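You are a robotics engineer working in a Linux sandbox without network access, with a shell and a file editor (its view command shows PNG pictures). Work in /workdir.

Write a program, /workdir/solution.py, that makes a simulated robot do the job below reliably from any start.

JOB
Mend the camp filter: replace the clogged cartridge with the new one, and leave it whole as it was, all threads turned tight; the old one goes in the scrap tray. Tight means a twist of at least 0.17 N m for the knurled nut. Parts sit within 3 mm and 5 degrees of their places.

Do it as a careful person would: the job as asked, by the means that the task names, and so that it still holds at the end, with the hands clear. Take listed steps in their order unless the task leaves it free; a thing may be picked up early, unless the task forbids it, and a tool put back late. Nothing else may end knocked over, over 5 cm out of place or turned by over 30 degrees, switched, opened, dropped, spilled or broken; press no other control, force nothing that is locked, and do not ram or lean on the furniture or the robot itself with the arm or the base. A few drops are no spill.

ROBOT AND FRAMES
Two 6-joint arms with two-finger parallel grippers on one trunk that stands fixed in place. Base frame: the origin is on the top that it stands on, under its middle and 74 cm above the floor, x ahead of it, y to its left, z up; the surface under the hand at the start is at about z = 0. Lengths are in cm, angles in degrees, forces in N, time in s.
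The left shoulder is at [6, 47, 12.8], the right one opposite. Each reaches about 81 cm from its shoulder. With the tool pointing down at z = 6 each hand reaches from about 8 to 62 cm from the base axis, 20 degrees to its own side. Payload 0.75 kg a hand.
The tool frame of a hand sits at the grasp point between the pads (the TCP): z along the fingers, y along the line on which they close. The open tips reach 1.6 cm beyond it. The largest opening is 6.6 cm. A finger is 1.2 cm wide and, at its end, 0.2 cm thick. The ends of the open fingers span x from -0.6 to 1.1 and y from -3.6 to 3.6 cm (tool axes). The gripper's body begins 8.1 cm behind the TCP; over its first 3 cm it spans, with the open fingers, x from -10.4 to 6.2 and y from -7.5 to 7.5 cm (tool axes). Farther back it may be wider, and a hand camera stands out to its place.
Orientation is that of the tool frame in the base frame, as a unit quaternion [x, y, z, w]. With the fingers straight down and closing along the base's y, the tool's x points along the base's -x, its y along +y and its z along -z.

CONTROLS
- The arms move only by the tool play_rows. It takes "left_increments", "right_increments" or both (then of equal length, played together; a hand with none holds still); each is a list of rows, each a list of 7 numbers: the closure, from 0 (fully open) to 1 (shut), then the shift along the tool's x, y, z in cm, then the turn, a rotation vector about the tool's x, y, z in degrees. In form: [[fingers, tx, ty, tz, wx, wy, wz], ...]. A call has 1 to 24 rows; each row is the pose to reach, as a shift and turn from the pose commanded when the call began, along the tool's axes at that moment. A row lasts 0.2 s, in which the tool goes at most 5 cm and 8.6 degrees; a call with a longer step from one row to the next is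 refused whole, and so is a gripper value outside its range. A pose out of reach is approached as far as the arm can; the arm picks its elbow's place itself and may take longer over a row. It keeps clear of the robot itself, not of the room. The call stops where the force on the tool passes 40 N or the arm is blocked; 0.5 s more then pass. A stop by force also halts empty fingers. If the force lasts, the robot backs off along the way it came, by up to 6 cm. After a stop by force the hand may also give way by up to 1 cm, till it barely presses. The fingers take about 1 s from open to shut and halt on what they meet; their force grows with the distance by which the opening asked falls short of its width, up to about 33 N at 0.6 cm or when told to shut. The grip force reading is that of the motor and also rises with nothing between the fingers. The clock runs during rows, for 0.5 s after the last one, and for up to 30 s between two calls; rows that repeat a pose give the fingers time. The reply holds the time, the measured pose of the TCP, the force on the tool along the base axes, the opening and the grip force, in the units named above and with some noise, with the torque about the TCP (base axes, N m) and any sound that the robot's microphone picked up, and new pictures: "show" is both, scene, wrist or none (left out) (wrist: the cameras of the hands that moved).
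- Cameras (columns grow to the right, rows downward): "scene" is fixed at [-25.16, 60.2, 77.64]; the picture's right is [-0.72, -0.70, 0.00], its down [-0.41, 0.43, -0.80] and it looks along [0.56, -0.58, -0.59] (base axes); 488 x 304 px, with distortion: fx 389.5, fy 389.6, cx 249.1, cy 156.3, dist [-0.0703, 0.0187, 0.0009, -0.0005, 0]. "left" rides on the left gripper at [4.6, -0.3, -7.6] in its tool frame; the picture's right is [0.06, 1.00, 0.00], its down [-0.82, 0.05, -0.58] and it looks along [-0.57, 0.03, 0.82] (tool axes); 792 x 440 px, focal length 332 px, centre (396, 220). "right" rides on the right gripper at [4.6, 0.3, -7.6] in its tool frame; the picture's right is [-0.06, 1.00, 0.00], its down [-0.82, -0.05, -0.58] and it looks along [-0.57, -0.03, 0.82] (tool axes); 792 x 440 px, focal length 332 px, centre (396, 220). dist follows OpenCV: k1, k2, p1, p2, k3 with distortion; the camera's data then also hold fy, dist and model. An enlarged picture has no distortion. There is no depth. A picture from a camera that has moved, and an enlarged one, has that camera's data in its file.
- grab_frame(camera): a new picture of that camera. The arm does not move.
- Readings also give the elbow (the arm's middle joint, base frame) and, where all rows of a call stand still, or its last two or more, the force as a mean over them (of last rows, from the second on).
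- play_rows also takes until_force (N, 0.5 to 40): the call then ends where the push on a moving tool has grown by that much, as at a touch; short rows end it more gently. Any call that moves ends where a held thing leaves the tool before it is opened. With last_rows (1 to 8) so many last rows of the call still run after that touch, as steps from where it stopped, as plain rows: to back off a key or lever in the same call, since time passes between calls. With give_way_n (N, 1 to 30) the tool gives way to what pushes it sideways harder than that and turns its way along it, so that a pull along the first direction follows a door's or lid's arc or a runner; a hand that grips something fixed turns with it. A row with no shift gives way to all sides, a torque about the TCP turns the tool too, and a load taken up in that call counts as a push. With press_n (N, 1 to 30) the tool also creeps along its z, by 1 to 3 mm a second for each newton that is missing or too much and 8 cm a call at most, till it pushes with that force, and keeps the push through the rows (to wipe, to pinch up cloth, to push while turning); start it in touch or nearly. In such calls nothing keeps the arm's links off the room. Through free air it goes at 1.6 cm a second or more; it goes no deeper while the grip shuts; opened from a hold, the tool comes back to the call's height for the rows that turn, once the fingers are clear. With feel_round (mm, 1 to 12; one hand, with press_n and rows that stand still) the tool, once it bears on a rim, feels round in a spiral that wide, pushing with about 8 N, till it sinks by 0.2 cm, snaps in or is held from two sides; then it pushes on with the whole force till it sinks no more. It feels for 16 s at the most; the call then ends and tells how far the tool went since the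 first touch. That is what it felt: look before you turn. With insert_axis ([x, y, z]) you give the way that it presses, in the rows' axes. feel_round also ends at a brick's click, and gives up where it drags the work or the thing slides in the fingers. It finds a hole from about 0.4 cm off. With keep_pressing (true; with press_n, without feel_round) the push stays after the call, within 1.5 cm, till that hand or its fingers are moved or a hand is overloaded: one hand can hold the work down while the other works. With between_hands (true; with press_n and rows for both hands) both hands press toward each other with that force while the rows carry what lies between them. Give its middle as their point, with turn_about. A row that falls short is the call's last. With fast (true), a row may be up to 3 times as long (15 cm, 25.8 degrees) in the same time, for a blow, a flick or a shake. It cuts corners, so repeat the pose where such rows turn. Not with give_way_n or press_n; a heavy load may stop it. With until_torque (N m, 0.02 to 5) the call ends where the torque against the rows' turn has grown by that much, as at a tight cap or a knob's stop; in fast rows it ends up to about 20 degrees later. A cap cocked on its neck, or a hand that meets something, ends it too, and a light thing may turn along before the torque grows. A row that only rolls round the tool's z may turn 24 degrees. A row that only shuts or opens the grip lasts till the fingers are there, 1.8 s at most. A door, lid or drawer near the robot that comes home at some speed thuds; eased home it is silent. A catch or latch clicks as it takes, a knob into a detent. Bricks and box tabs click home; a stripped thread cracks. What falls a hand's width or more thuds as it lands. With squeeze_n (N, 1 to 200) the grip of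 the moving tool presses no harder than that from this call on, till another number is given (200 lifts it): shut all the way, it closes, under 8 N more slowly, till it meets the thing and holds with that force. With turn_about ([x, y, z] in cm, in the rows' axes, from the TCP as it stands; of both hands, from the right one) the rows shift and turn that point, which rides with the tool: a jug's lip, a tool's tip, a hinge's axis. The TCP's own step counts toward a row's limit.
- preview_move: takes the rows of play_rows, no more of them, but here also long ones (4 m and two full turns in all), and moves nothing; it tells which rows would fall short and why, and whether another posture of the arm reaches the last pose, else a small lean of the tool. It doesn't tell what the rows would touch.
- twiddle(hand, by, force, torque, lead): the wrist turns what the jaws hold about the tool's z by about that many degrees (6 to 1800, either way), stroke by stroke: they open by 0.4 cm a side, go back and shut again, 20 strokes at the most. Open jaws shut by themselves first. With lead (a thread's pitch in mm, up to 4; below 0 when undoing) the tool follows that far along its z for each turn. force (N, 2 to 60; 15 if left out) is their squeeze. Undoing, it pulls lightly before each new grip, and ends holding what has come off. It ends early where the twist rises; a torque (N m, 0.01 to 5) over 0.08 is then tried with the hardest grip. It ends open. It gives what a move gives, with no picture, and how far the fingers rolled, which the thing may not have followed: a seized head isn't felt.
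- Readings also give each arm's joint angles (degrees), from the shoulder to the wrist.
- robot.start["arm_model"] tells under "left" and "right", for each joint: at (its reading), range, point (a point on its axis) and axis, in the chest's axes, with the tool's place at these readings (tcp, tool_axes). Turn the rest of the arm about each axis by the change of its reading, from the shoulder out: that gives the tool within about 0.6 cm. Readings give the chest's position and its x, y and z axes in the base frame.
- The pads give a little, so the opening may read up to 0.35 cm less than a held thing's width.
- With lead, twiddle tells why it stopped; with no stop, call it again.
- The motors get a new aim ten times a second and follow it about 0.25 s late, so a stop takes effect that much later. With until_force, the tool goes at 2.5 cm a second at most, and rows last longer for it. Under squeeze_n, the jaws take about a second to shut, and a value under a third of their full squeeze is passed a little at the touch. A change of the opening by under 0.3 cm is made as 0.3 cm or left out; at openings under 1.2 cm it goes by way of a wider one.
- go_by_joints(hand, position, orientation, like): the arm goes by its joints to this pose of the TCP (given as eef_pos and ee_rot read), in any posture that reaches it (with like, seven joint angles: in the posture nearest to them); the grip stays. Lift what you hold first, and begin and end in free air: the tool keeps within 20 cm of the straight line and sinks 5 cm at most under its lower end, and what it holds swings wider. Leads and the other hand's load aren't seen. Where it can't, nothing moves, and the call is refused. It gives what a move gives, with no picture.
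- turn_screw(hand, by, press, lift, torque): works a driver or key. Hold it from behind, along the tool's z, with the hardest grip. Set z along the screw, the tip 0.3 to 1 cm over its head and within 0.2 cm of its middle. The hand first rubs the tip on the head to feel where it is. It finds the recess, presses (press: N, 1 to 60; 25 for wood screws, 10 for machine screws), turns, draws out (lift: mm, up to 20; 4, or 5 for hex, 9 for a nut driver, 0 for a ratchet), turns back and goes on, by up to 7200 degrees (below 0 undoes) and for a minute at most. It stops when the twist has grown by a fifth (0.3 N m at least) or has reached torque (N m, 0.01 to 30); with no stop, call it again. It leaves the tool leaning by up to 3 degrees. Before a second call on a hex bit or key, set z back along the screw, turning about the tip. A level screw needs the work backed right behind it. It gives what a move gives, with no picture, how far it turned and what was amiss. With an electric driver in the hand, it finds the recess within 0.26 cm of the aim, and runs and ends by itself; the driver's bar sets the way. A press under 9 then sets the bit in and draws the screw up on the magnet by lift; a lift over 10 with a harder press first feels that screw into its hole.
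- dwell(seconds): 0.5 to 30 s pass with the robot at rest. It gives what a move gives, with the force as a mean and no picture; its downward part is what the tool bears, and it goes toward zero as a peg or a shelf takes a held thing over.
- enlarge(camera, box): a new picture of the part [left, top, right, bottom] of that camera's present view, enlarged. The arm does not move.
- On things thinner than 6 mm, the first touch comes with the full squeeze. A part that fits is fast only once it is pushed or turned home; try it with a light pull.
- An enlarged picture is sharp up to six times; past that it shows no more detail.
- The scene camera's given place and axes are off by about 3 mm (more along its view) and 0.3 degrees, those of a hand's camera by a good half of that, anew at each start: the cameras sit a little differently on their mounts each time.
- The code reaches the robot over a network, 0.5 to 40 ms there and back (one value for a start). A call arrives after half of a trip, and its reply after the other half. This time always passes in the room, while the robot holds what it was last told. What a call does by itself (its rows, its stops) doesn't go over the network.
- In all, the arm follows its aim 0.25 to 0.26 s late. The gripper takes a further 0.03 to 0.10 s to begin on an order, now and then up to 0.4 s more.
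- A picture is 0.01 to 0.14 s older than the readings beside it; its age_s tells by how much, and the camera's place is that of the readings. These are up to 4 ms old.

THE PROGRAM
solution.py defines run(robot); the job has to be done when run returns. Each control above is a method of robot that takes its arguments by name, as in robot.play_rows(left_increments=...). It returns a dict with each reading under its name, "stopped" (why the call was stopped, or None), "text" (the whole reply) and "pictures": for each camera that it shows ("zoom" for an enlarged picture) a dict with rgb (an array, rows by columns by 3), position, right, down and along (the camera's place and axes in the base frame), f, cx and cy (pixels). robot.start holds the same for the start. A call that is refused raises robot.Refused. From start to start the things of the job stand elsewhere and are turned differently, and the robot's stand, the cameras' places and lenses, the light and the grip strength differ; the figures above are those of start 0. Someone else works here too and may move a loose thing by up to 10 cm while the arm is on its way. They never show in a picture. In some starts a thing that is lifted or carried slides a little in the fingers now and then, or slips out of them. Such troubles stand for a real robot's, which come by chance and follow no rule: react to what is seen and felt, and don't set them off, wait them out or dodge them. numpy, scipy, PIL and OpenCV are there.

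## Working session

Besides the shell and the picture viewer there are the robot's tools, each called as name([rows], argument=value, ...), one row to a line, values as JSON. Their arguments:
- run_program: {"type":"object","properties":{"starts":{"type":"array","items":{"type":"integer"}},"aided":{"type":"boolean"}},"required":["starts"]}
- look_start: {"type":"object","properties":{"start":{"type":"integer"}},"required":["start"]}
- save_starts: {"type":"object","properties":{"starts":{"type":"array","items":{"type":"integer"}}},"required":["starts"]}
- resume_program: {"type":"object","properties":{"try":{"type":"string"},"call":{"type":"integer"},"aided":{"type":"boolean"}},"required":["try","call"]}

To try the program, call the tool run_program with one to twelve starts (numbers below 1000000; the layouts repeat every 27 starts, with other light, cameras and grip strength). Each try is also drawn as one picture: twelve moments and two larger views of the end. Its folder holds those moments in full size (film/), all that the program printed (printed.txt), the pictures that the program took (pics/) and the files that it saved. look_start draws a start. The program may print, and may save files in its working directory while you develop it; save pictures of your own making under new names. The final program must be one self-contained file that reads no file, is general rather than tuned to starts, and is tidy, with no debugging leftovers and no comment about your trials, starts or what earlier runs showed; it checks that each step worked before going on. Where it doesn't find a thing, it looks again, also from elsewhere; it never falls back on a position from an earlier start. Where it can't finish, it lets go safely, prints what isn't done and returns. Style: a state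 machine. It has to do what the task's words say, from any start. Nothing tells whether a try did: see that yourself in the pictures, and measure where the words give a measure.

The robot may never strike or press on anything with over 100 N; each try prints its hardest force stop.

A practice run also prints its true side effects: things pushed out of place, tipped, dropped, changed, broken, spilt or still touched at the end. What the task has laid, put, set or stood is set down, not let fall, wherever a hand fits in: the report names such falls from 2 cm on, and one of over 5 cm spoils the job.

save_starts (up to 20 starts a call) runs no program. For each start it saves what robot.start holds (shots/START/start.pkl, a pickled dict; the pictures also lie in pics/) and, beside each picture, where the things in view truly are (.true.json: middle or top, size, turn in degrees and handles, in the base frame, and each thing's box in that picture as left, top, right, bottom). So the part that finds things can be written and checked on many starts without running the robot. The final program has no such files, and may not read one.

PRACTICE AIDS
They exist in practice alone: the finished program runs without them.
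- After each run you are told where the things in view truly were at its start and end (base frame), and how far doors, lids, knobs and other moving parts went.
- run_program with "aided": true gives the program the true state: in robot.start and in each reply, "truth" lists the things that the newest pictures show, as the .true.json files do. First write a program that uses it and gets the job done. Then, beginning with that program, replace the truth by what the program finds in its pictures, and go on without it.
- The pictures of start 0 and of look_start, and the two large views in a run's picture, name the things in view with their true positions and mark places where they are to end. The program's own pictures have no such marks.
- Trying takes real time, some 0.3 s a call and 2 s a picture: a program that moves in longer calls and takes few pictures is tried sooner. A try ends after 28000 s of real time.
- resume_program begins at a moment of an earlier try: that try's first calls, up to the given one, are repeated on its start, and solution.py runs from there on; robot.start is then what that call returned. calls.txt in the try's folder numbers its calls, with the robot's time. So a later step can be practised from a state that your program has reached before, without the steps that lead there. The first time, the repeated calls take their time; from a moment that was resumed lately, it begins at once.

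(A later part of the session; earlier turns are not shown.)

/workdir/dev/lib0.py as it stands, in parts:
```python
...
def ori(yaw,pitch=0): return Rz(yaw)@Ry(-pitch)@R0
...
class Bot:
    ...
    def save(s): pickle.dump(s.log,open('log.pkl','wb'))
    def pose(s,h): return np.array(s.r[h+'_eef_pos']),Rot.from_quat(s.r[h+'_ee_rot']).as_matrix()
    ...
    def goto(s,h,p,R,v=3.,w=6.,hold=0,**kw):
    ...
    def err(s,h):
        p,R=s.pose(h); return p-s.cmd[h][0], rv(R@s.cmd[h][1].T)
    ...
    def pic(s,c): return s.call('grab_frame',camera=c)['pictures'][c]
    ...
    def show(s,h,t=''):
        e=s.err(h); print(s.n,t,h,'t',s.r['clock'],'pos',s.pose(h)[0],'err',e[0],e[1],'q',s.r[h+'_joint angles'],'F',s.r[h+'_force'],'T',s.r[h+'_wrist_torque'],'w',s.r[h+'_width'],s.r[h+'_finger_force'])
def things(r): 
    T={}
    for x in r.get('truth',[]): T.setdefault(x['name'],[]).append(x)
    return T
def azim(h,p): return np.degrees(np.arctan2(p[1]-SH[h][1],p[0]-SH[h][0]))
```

View /workdir/pics/m.png

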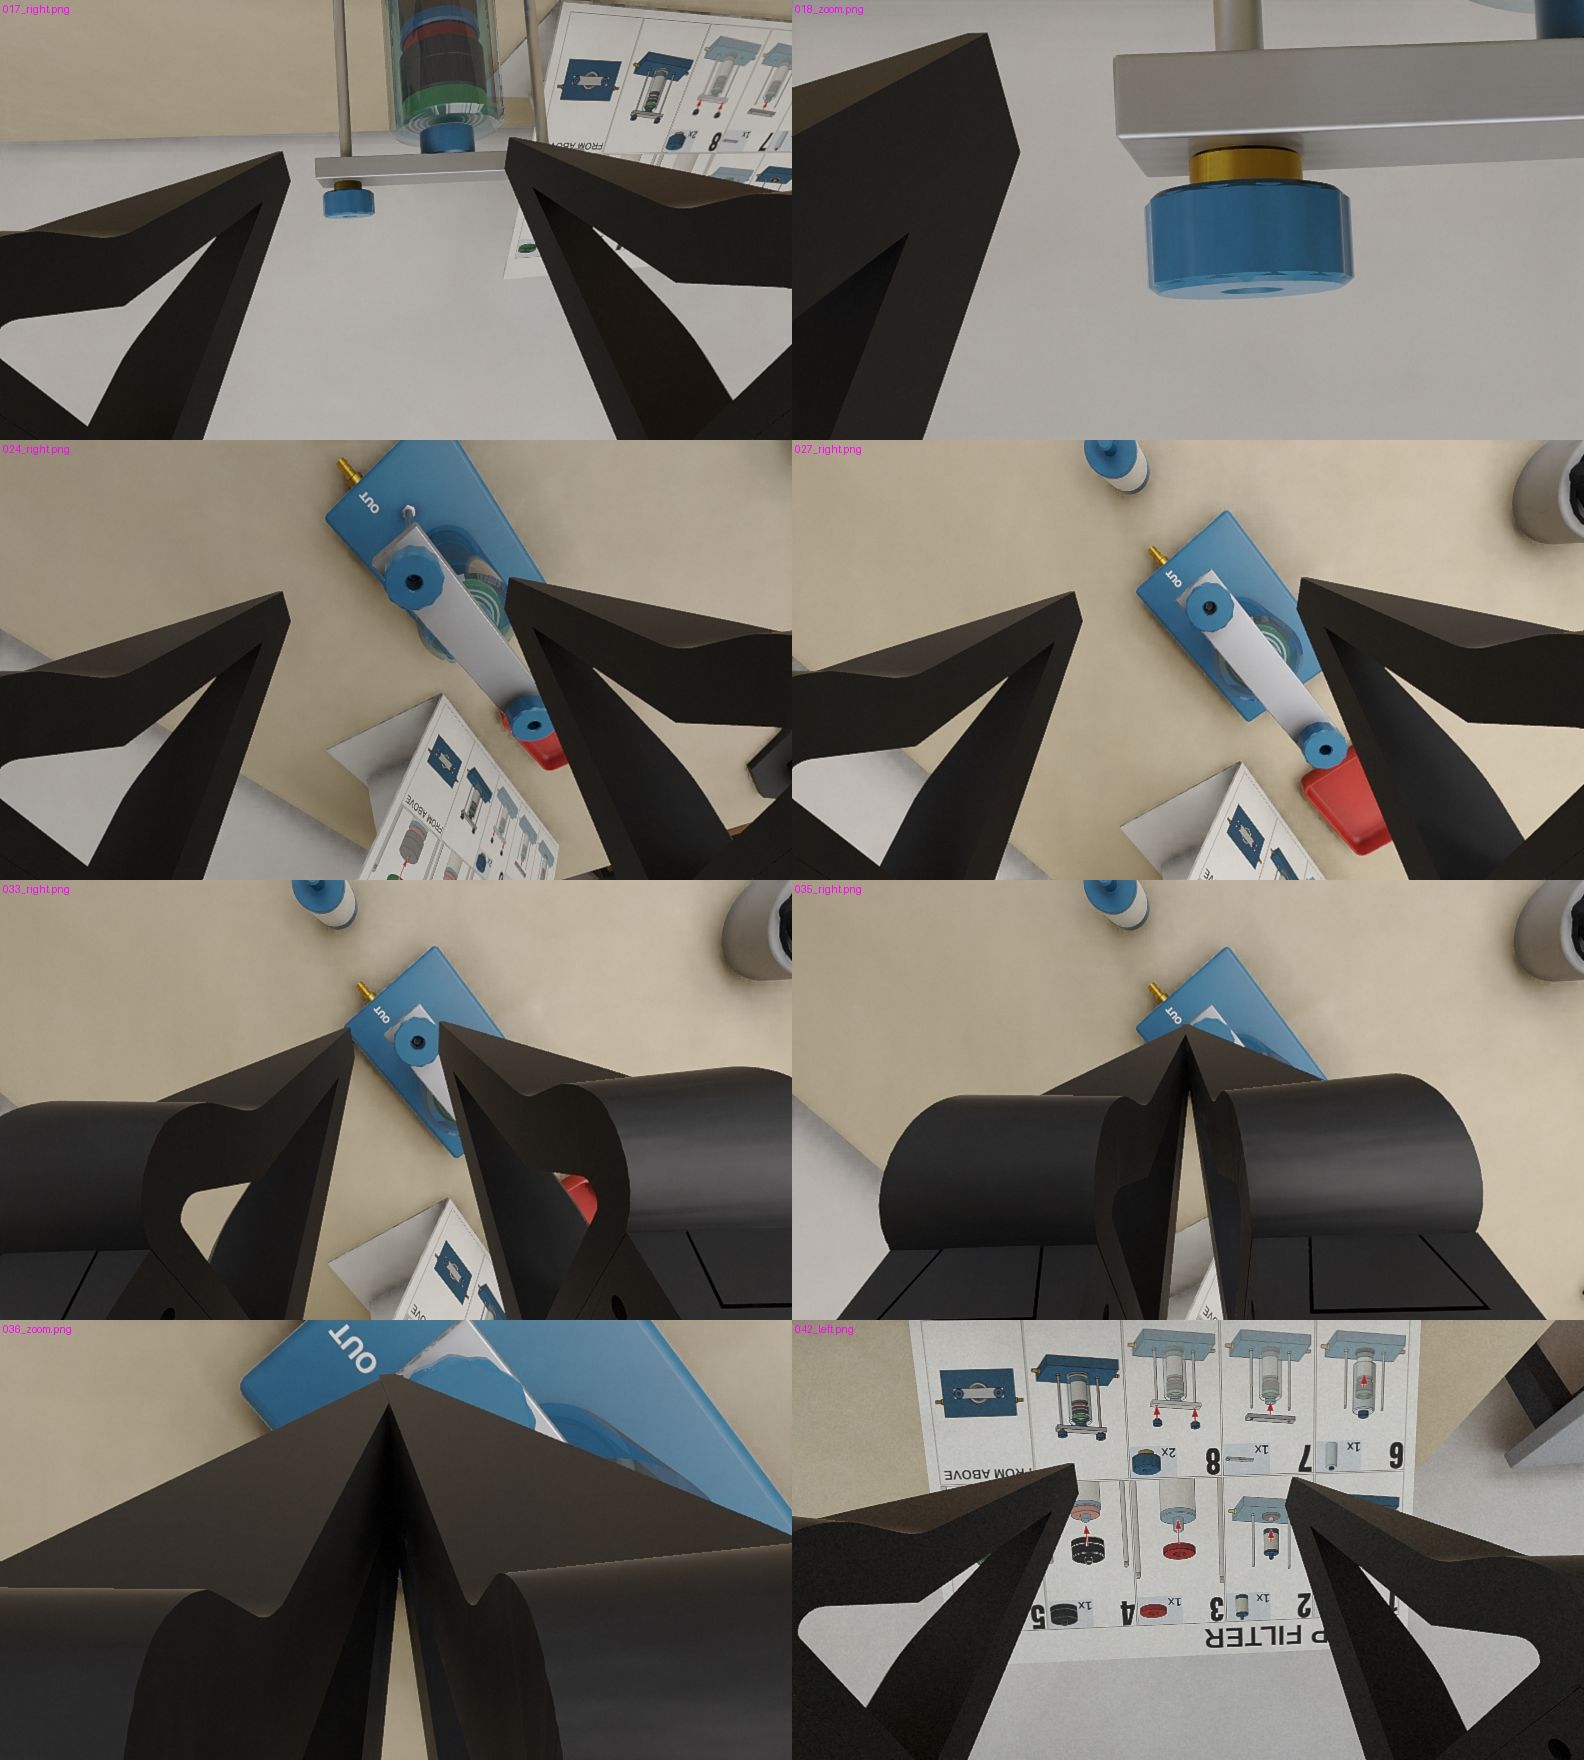

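```bash
cd /workdir; cat > dev/pnp0.py <<'EOF'
import numpy as np, cv2, json
from scipy.optimize import least_squares
from scipy.spatial.transform import Rotation as Rot
np.set_printoptions(precision=2,suppress=True,linewidth=200)
P='runs/004_start8/pics/'
def load(n):
    d=json.load(open(P+n+'.json')); d['rgb']=cv2.imread(P+n+'.png')[:,:,::-1]; return d
def pr(c,X,x):
    R=Rot.from_rotvec(x[3:6]).as_matrix()@np.array([c['right'],c['down'],c['along']]).T
    d=(np.array(X)-np.array(c['position'])-x[:3])@R
    return np.array([c['cx'],c['cy']])+c['f']*d[...,:2]/d[...,2:]
# hand-read points
obs=[ # pic, uv, fn
('013_zoom',(469,273),lambda s:(32,-15.2,19.7)),
('013_zoom',(390,85),lambda s:(30.7,-16.6,17)),
('013_zoom',(387,133),lambda s:(30.7,-16.6,18)),
('012_right',(526,258),lambda s:(32,-4.8,19.7)),
('015_zoom',(248,172),lambda s:(32,-15.2,s[0]+0.4)),
('015_zoom',(704,207),lambda s:(32,-4.8,s[0]+0.4)),
('015_zoom',(80,346),lambda s:(38,-10-s[1],s[0])),
('012_right',(321,11),lambda s:(26,-10-s[1],s[0])),
('012_right',(559,38),lambda s:(26,-10+s[1],s[0])),
('012_right',(198,104),lambda s:(31,-28.6,8.6)),
]
C={n:load(n) for n,_,_ in obs}
def res(x): return np.concatenate([(pr(C[n],f(x[6:]),x)-uv)/C[n]['f']*332 for n,uv,f in obs])
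r=least_squares(res,np.r_[np.zeros(6),3,9])
print(r.x[:3],np.degrees(r.x[3:6]),r.x[6:],r.fun)
EOF
python3 dev/pnp0.py; cat runs/004_start8/pics/012_right.json runs/004_start8/pics/013_zoom.json
python3 -c "
from PIL import Image
a=Image.open('runs/004_start8/pics/012_right.png').crop((300,0,560,140)).resize((1560,840),Image.NEAREST); a.save('pics/m.png')"
```

```text
[ 0.81 -0.55  0.24] [-1.51 -0.28 -1.31] [2.9  9.37] [ 0.41 -0.56  0.86 -1.99  0.13 -1.09 -1.4   1.14  0.48 -1.58 -1.18 -0.51  0.38 -0.48  1.44  2.11  2.11  0.24 -3.21  2.78]
{"position": [12.89, -14.38, 29.56], "right": [-0.1199, 0.9925, 0.0231], "down": [0.5649, 0.049, 0.8237], "along": [0.8164, 0.1118, -0.5666], "f": 332.2, "cx": 396.0, "cy": 220.0, "age_s": 0.047}{"position": [12.88, -14.36, 29.55], "right": [-0.119, 0.9926, 0.0228], "down": [0.5636, 0.0486, 0.8246], "along": [0.8174, 0.111, -0.5653], "f": 1328.7, "cx": 600.0, "cy": 148.0, "age_s": 0.054}
```

View /workdir/pics/m.png

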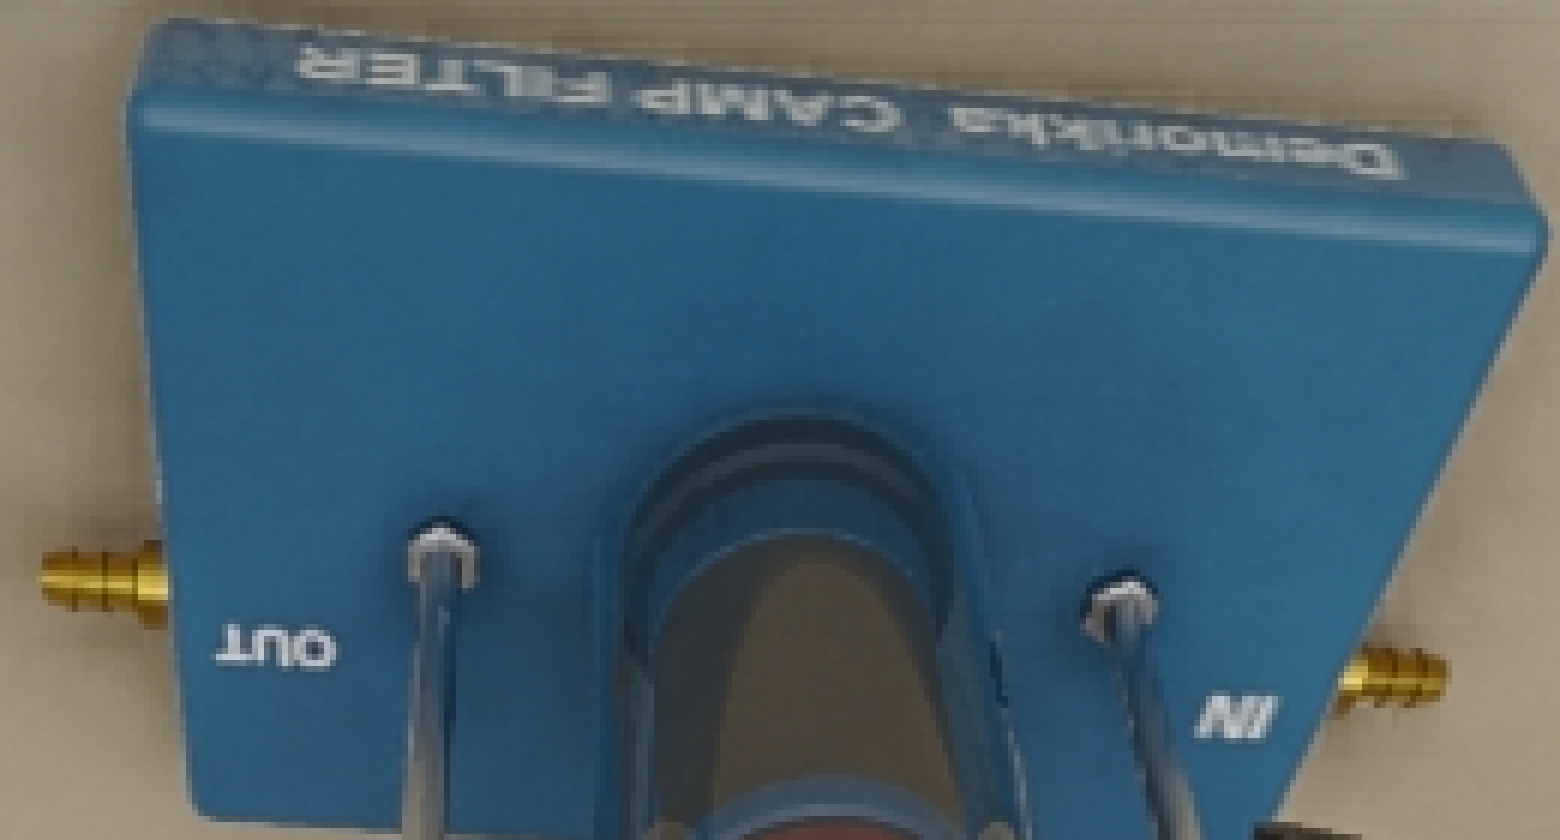

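```bash
cd /workdir; cat > dev/fing0.py <<'EOF'
import numpy as np, cv2, pickle
from scipy.spatial.transform import Rotation as Rot
from scipy.ndimage import map_coordinates
np.set_printoptions(precision=3,suppress=True,linewidth=200)
def line(g,a,b,rng):
    a=np.array(a,float);b=np.array(b,float)
    for r in (rng,4,3):
        t=(b-a)/np.linalg.norm(b-a); n=np.array([-t[1],t[0]])
        P=a+np.linspace(0.1,0.9,30)[:,None]*(b-a); s=np.arange(-r,r+.01,.25)
        Q=P[:,None]+s[None,:,None]*n
        v=map_coordinates(g,[Q[...,1],Q[...,0]],order=1)
        d=np.abs(v[:,4:]-v[:,:-4]); k=d.argmax(1); ss=s[2:-2]
        w=np.clip(d-0.5*d.max(1,keepdims=True),0,None)*(np.abs(ss[None]-ss[k][:,None])<2)
        E=P+((w*ss).sum(1)/w.sum(1))[:,None]*n
        vx,vy,x0,y0=cv2.fitLine(E.astype(np.float32),cv2.DIST_HUBER,0.3,.01,.01).ravel()
        t=np.array([vx,vy]);o=np.array([x0,y0]); a=o+t*((a-o)@t); b=o+t*((b-o)@t)
    return a,b
def isect(l,m):
    h=lambda l:np.cross([*l[0],1],[*l[1],1]); x=np.cross(h(l),h(m)); return x[:2]/x[2]
for h in ('left','right'):
  out=[];M=[]
  for s in range(40):
    d=pickle.load(open(f'shots/{s}/start.pkl','rb')); pic=d['pictures'][h]
    R=Rot.from_quat(d[h+'_ee_rot']).as_matrix(); p=np.array(d[h+'_eef_pos'])
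    Rc=R.T@np.array([pic['right'],pic['down'],pic['along']]).T; pc=R.T@(pic['position']-p)
    M.append(np.r_[pc,Rc.ravel(),pic['f']])
    g=pic['rgb'].astype(float).mean(2)
    def pj(X): q=(np.array(X)-pc)@Rc; return np.array([pic['cx'],pic['cy']])+pic['f']*q[:2]/q[2]
    def bp(uv,z=1.6): r=Rc@np.array([(uv[0]-pic['cx'])/pic['f'],(uv[1]-pic['cy'])/pic['f'],1]); return pc+r*(z-pc[2])/r[2]
    row=[]
    try:
      for sg in (-1,1):
        A=line(g,pj([.6,sg*3.8,1.4]),pj([1.1,sg*5,-1.2]),18)
        C=line(g,pj([-.6,sg*3.3,1.2]),pj([-1.0,sg*3.3,-2]),18)
        row+=[A,C]
        row[-2]=np.r_[bp(A[0])[:2],bp(A[1])[:2]]; row[-1]=np.r_[bp(C[0])[:2],bp(C[1])[:2]]
      out.append(np.concatenate(row))
    except Exception as e: print(e)
  M=np.array(M); print(h,M.mean(0),'\n',M.std(0)); print(M[:8,-1])
  out=np.array(out); print(np.median(out,0),'\n',out.std(0))
EOF
python3 dev/fing0.py
python3 -c "
from PIL import Image
W=Image.new('RGB',(1600,1200))
for i,s in enumerate([0,1,2,3,8,9]):
  a=Image.open(f'shots/{s}/pics/000_right.png').point(lambda v:min(255,int(255*(v/255)**0.5)))
  W.paste(a.crop((220,120,320,220)).resize((400,400),Image.BICUBIC),((i%2)*800,(i//2)*400))
  W.paste(a.crop((480,120,580,220)).resize((400,400),Image.BICUBIC),((i%2)*800+400,(i//2)*400))
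W.resize((1200,900)).save('pics/m.png')"
```

```text
left [  4.651  -0.272  -7.598   0.06   -0.817  -0.574   0.998   0.049   0.035  -0.     -0.575   0.818 332.2  ] 
 [0.044 0.047 0.014 0.001 0.001 0.001 0.    0.001 0.001 0.001 0.001 0.001 0.   ]
[332.2 332.2 332.2 332.2 332.2 332.2 332.2 332.2]
[ 0.71  -3.886 -0.195 -7.033 -0.764 -3.608 -4.521 -5.457  0.723  3.893 -0.219  7.263 -0.775  3.587 -4.559  5.713] 
 [0.199 0.042 0.257 0.043 0.073 0.173 0.089 0.246 0.185 0.051 0.224 0.052 0.141 0.202 0.122 0.169]
right [  4.652   0.293  -7.562  -0.06   -0.817  -0.574   0.998  -0.049  -0.034   0.     -0.575   0.818 332.2  ] 
 [0.084 0.077 0.018 0.001 0.001 0.001 0.    0.001 0.001 0.001 0.001 0.001 0.   ]
[332.2 332.2 332.2 332.2 332.2 332.2 332.2 332.2]
[ 0.75  -3.893 -0.15  -7.281 -0.744 -3.657 -4.562 -5.78   0.762  3.887 -0.152  7.019 -0.755  3.615 -4.519  5.443] 
 [0.179 0.046 0.246 0.06  0.066 0.127 0.11  0.17  0.189 0.046 0.245 0.064 0.061 0.131 0.11  0.167]
```

View /workdir/pics/m.png

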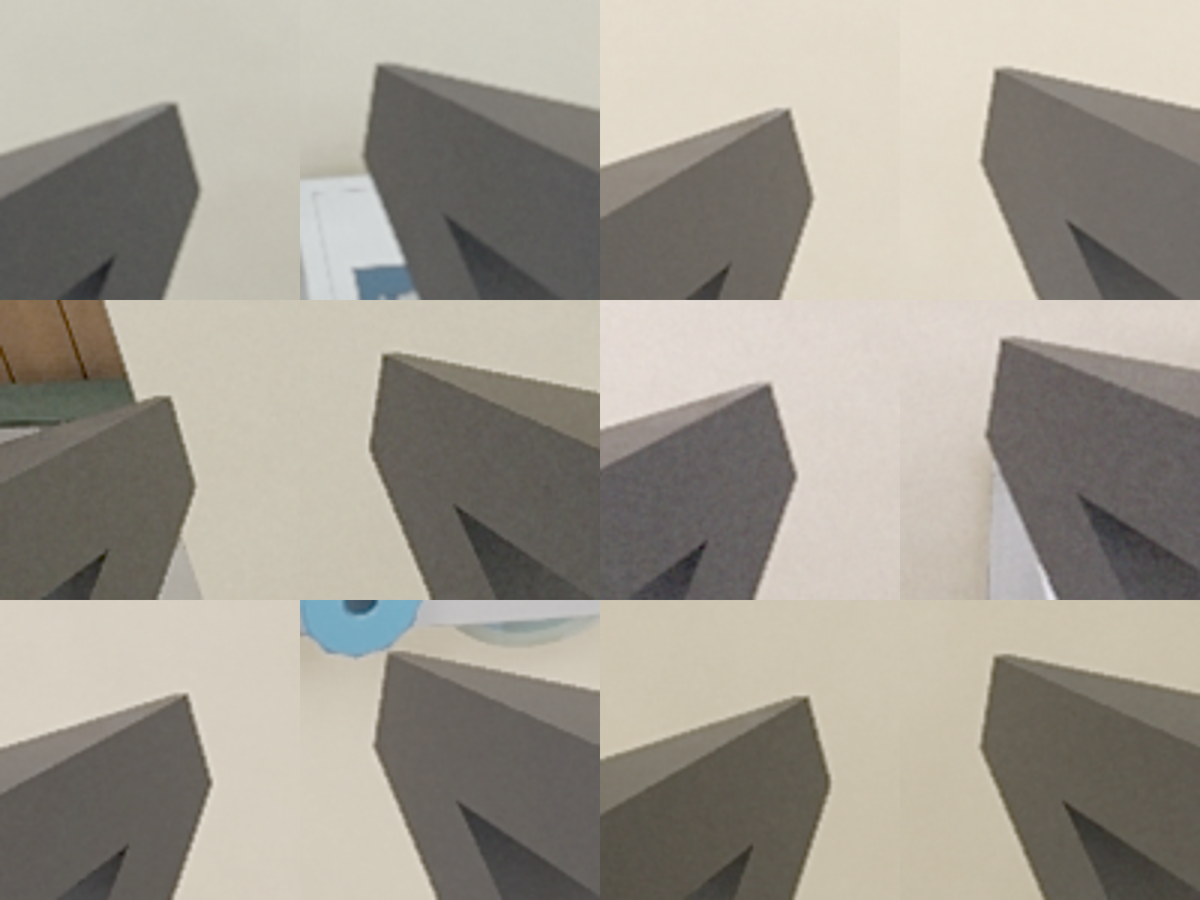

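```bash
cd /workdir; cat > dev/vis0.py <<'EOF'
import numpy as np, cv2, json
from scipy.optimize import least_squares
from scipy.spatial.transform import Rotation as Rot
np.set_printoptions(precision=2,suppress=True,linewidth=200)
def vr(v): return Rot.from_rotvec(v,degrees=True).as_matrix()
def rv(R): return Rot.from_matrix(R).as_rotvec(degrees=True)
class View:
    def __init__(s,pic):
        s.img=np.asarray(pic['rgb'],np.float32); s.f=pic['f']; s.c=np.array([pic['cx'],pic['cy']])-0.5
        s.R=Rot.from_matrix(np.array([pic['right'],pic['down'],pic['along']]).T).as_matrix(); s.p=np.array(pic['position'],float)
        s.p0,s.R0=s.p.copy(),s.R.copy()
    def moved(s,x):
        v=View.__new__(View); v.__dict__.update(s.__dict__); v.p=s.p+x[:3]; v.R=vr(x[3:6])@s.R; return v
    def proj(s,P):
        d=(np.asarray(P,float)-s.p)@s.R; return s.c+s.f*d[...,:2]/np.maximum(d[...,2:],0.5)
    def ray(s,uv):
        q=(np.asarray(uv,float)-s.c)/s.f; return np.concatenate([q,np.ones_like(q[...,:1])],-1)@s.R.T
    def onz(s,uv,z):
        r=s.ray(uv); return s.p+r*(z-s.p[2])/r[...,2:]
    def sample(s,uv):
        uv=uv.astype(np.float32); return cv2.remap(s.img,uv[...,0],uv[...,1],cv2.INTER_LINEAR,borderValue=(np.nan,)*3)
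def load(path):
    d=json.load(open(path+'.json')); d['rgb']=cv2.imread(path+'.png')[:,:,::-1]; return View(d)
def ring(r,z,n=48,c=(0,0)):
    a=np.arange(n)*2*np.pi/n; return np.c_[c[0]+r*np.cos(a),c[1]+r*np.sin(a),np.full(n,z)]
def lathe(prof,c=(0,0),n=48): return np.vstack([ring(r,z,n,c) for r,z in prof])
def rbox(hx,hy,z0,z1,r):
    S=np.array([[np.cos(e)*np.cos(a),np.cos(e)*np.sin(a),np.sin(e)] for e in np.radians([0,22.5,45,67.5,90]) for a in np.radians([0,22.5,45,67.5,90])])
    return np.vstack([np.array([sx*(hx-r),sy*(hy-r),z1-r if sz>0 else z0+r])+r*S*[sx,sy,sz] for sx in(-1,1) for sy in(-1,1) for sz in(-1,1)])
def outline(v,cloud,step=4):
    """indices i,j, weight t and outward image normal of points along the silhouette"""
    uv=v.proj(cloud); h=cv2.convexHull(uv.astype(np.float32),returnPoints=False).ravel(); g=np.roll(h,-1)
    e=uv[g]-uv[h]; L=np.linalg.norm(e,axis=1); cum=np.r_[0,np.cumsum(L)]
    s=np.arange(0,cum[-1],max(step,cum[-1]/600)); k=np.searchsorted(cum,s,'right')-1; t=(s-cum[k])/L[k]
    dz=(cloud-v.p)@v.R[:,2]; a,b=dz[h[k]],dz[g[k]]; t=t*a/(t*a+(1-t)*b)
    n=np.c_[e[k,1],-e[k,0]]/L[k,None]
    return h[k],g[k],t[:,None],n
def blue(c): return np.clip(((c[...,2]-c[...,0])/(c.sum(-1)+20)-0.03)/0.12,0,1)
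def dark(c): return np.clip((75-c.max(-1))/30,0,1)
def edges(v,uv,n,reach,inside,bad=None):
    s=np.arange(-reach-3,reach+3.01,0.5); c=v.sample(uv[:,None]+s[None,:,None]*n[:,None])
    m=inside(c); K=len(s)-12; W=lambda a,o:a[:,o:o+K]
    sc=(W(m,0)+W(m,2)+W(m,4)-W(m,8)-W(m,10)-W(m,12))/3
    if bad is not None: sc=sc-2*bad(W(c,11))
    sc=np.nan_to_num(sc,nan=-1); k=(sc-0.25*np.abs(s[6:-6])/reach).argmax(1); I=np.arange(len(uv))
    ok=sc[I,k]>0.5; off=s[6:-6][k]
    for _ in range(2):
        c=v.sample(uv[:,None]+(off[:,None]+np.arange(-2.5,2.51,0.5))[...,None]*n[:,None])
        d=c[:,:2].mean(1)-c[:,-2:].mean(1); g=np.einsum('nsc,nc->ns',c[:,:-1]-c[:,1:],d)
        g=np.clip(g-0.3*g.max(1,keepdims=True),0,None); off=off+np.nan_to_num((g@np.arange(-2.25,2.3,0.5))/(g.sum(1)+1e-9))
    return uv+off[:,None]*n,ok
def draw(v,pts,out,k=1,extra=()):
    im=cv2.resize(np.clip(255*(v.img/255)**0.8,0,255).astype(np.uint8),None,fx=k,fy=k,interpolation=cv2.INTER_CUBIC)
    for P,col in pts:
        for u in np.reshape(P,(-1,2)):
            if np.all(np.abs(u)<5000): cv2.circle(im,tuple(np.round(((u+.5)*k-.5)*16).astype(int)),12,col,-1,cv2.LINE_AA,4)
    if out: cv2.imwrite(out,im[:,:,::-1])
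    return im
EOF
cat > dev/cal1.py <<'EOF'
import sys; sys.path.insert(0,'dev')
from vis0 import *
P='runs/004_start8/pics/'
groups=[['003_right','004_zoom'],['007_right','008_zoom','010_zoom'],['012_right','014_zoom','015_zoom'],['024_right','025_zoom'],['027_right','028_zoom']]
V=[[load(P+n) for n in g] for g in groups]
C=np.array([32,-10,0.])
def model(s):
    out=[rbox(6,s[0],0,s[1],s[2])+C]
    for y in(-5.2,5.2): out.append(lathe([(s[3]-.1,s[4]),(s[3],s[4]+.1),(s[3],19.6),(s[3]-.1,19.7)],(0,y))+C)
    return out
s=np.array([9,3,0.4,1.18,18.5]); X=np.zeros((len(V),6)); X[:]=[0.8,-.5,.2,-1.5,-.3,-1.3]
for it,reach in enumerate((14,10,6,3,2,2,2)):
    M=[]
    for gi,g in enumerate(V):
        for v in g:
            w=v.moved(X[gi])
            for pi,cl in enumerate(model(s)):
                i,j,t,n=outline(w,cl); uv=w.proj(cl[i]*(1-t)+cl[j]*t)
                e,ok=edges(w,uv,n,int(reach*(v.f/332)**0.7),blue,dark)
                M.append((gi,v,pi,i[ok],j[ok],t[ok],n[ok],e[ok]))
    def res(z):
        ss=z[:5] if it>2 else s; Xs=z[5:].reshape(-1,6); md=model(ss)
        return np.concatenate([((v.moved(Xs[gi]).proj(md[pi][i]*(1-t)+md[pi][j]*t)-e)*n).sum(1) for gi,v,pi,i,j,t,n,e in M]+[z[5:]*0.3,(z[:5]-s)*.01])
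    r=least_squares(res,np.r_[s,X.ravel()],loss='cauchy',f_scale=max(reach/5,.5)); s=r.x[:5]; X=r.x[5:].reshape(-1,6)
    print(reach,s,np.median(np.abs(r.fun)),len(r.fun))
print(X)
ims=[]
for gi,g in enumerate(V):
  for v in g:
    md=model(s); w=v.moved(X[gi]); pts=[]
    for m in M:
        if m[1] is v:
            _,_,pi,i,j,t,n,e=m; rr=((w.proj(md[pi][i]*(1-t)+md[pi][j]*t)-e)*n).sum(1)
            pts+=[(e[np.abs(rr)<.6],(0,255,0)),(e[rr>=.6],(255,0,0)),(e[rr<=-.6],(255,255,0))]
    ims.append(draw(v,pts,None))
cv2.imwrite('pics/m.png',np.vstack([np.hstack([ims[a],ims[b]]) for a,b in((0,1),(2,4),(5,6),(8,9))])[:,:,::-1])
EOF
time python3 dev/cal1.py
```

```text
14 [ 9.    3.    0.4   1.18 18.5 ] 1.1853826235183176 2106
10 [ 9.    3.    0.4   1.18 18.5 ] 1.090937327502501 2463
6 [ 9.    3.    0.4   1.18 18.5 ] 0.8876514127549604 2408
3 [ 9.51  2.65  0.54  1.22 18.43] 0.3579149295924742 2218
2 [ 9.54  2.69  0.51  1.22 18.41] 0.32800683429921124 2391
2 [ 9.53  2.83  0.5   1.24 18.51] 0.2575043992678743 2384
2 [ 9.52  2.85  0.5   1.25 18.51] 0.25274253247672585 2355
[[ 0.45 -0.35  0.77 -2.7   0.79 -1.77]
 [-0.05 -1.09  0.55 -1.78  0.73 -1.2 ]
 [ 1.04 -0.3   0.33 -1.46  0.42 -2.11]
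 [ 0.52 -0.11  0.29 -2.47  0.9  -1.65]
 [ 0.48 -0.02  0.33 -2.79  0.54 -1.84]]
real	0m9.446s
user	0m17.698s
sys	0m0.164s
```

View /workdir/pics/m.png

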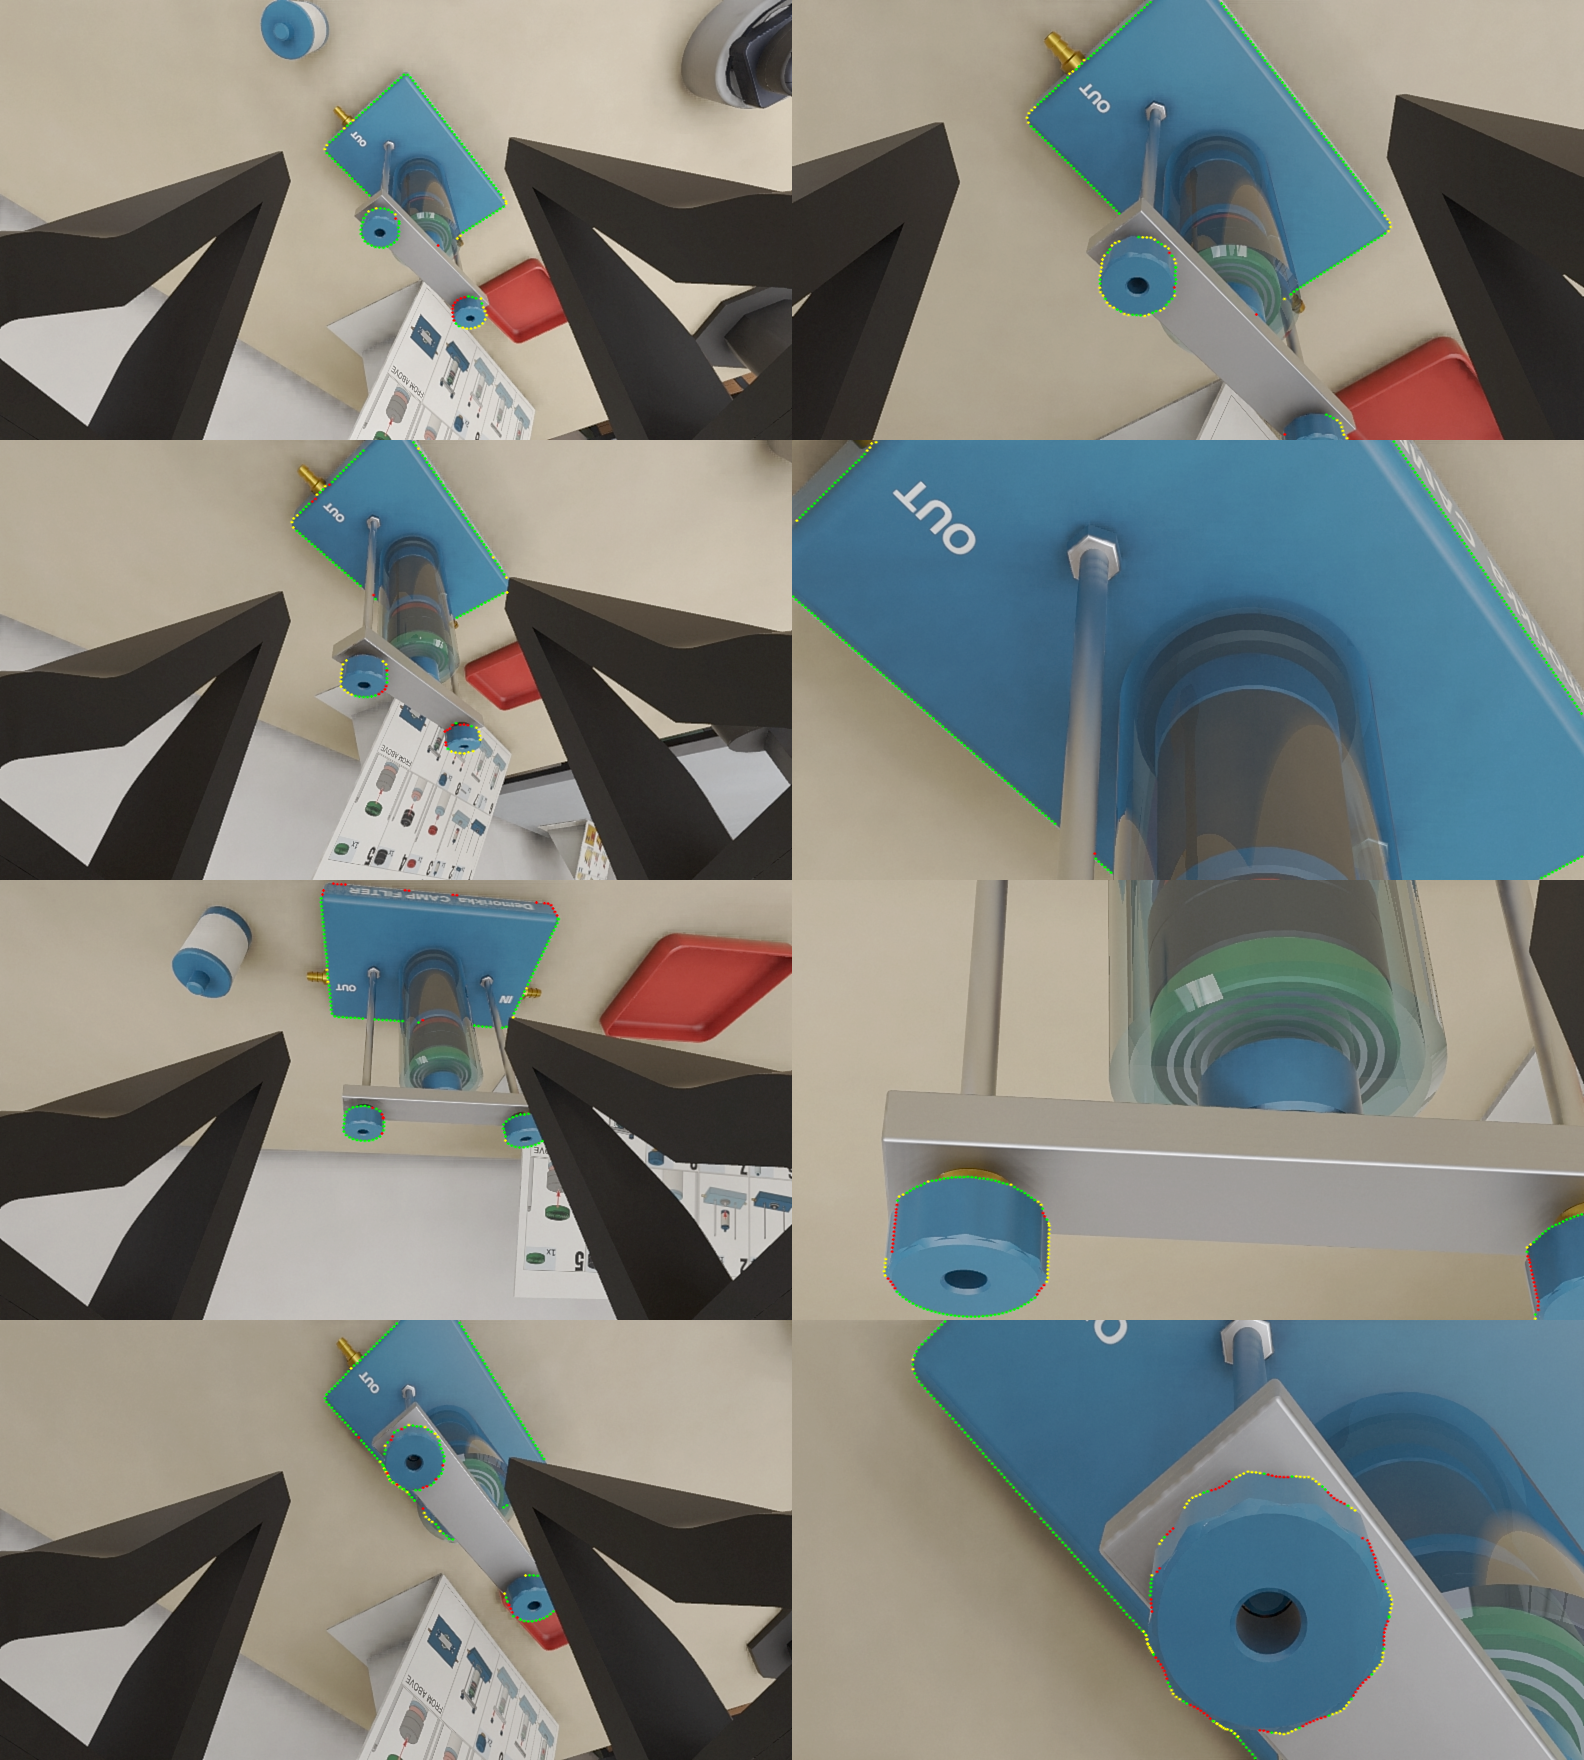

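```bash
cd /workdir; cat > dev/e2.py <<'EOF'
def run(robot):
    b=Bot(robot); T=things(robot.start)
    C=np.array(T['filter base'][0]['centre']);C[2]=0
    rng=np.random.default_rng(1)
    for h in ('right','left'):
        sg=1 if h=='left' else -1
        o='left' if h=='right' else 'right'
        b.goto(o,[25,-sg*40,33],ori(0))
        az=azim(h,C); u=np.array([np.cos(np.radians(az)),np.sin(np.radians(az)),0])
        P=C+[0,sg*5.2,24]-u*3
        b.goto(h,P+[0,0,6]-u*5,ori(az))
        def snap(t):
            b.show(h,t); b.pic(h)
        for d in ([2,0,0],[-2,0,0],[0,2,0],[0,-2,0],[0,0,2]):
            b.goto(h,P+d,ori(az)); b.goto(h,P,ori(az),hold=2); snap('from %s'%d)
        for y in (20,-20):
            b.goto(h,P,ori(az+y)); b.goto(h,P,ori(az),hold=2); snap('yaw %s'%y)
        for y in (10,-10):
            b.goto(h,P,ori(az,y)); b.goto(h,P,ori(az),hold=2); snap('pitch %s'%y)
        for y in (-60,-30,30,60):
            b.goto(h,P,ori(az+y),hold=2); snap('at yaw %s'%y)
        for k in range(10):
            Q=C-u*rng.uniform(6,22)+[rng.uniform(-4,4),rng.uniform(-4,4),rng.uniform(24,32)]
            b.goto(h,Q,ori(az+rng.uniform(-15,15),rng.uniform(-5,20)),hold=2); snap('rand')
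        b.goto(h,P,ori(az),hold=2); b.show(h)
        for ax in range(3):
            for d in (1,1,1,1,1,1,-1,-1,-1,-1,-1,-1,-1,-1,-1,-1):
                p=b.cmd[h][0].copy(); p[ax]+=d*.1; b.goto(h,p,ori(az)); 
                print(ax,d,b.pose(h)[0]-P,b.err(h)[1],b.r[h+'_joint angles'],b.r[h+'_force'])
            b.goto(h,P,ori(az))
    b.save()
EOF
cat dev/lib0.py dev/e2.py > solution.py
```

```text
(no output)
```

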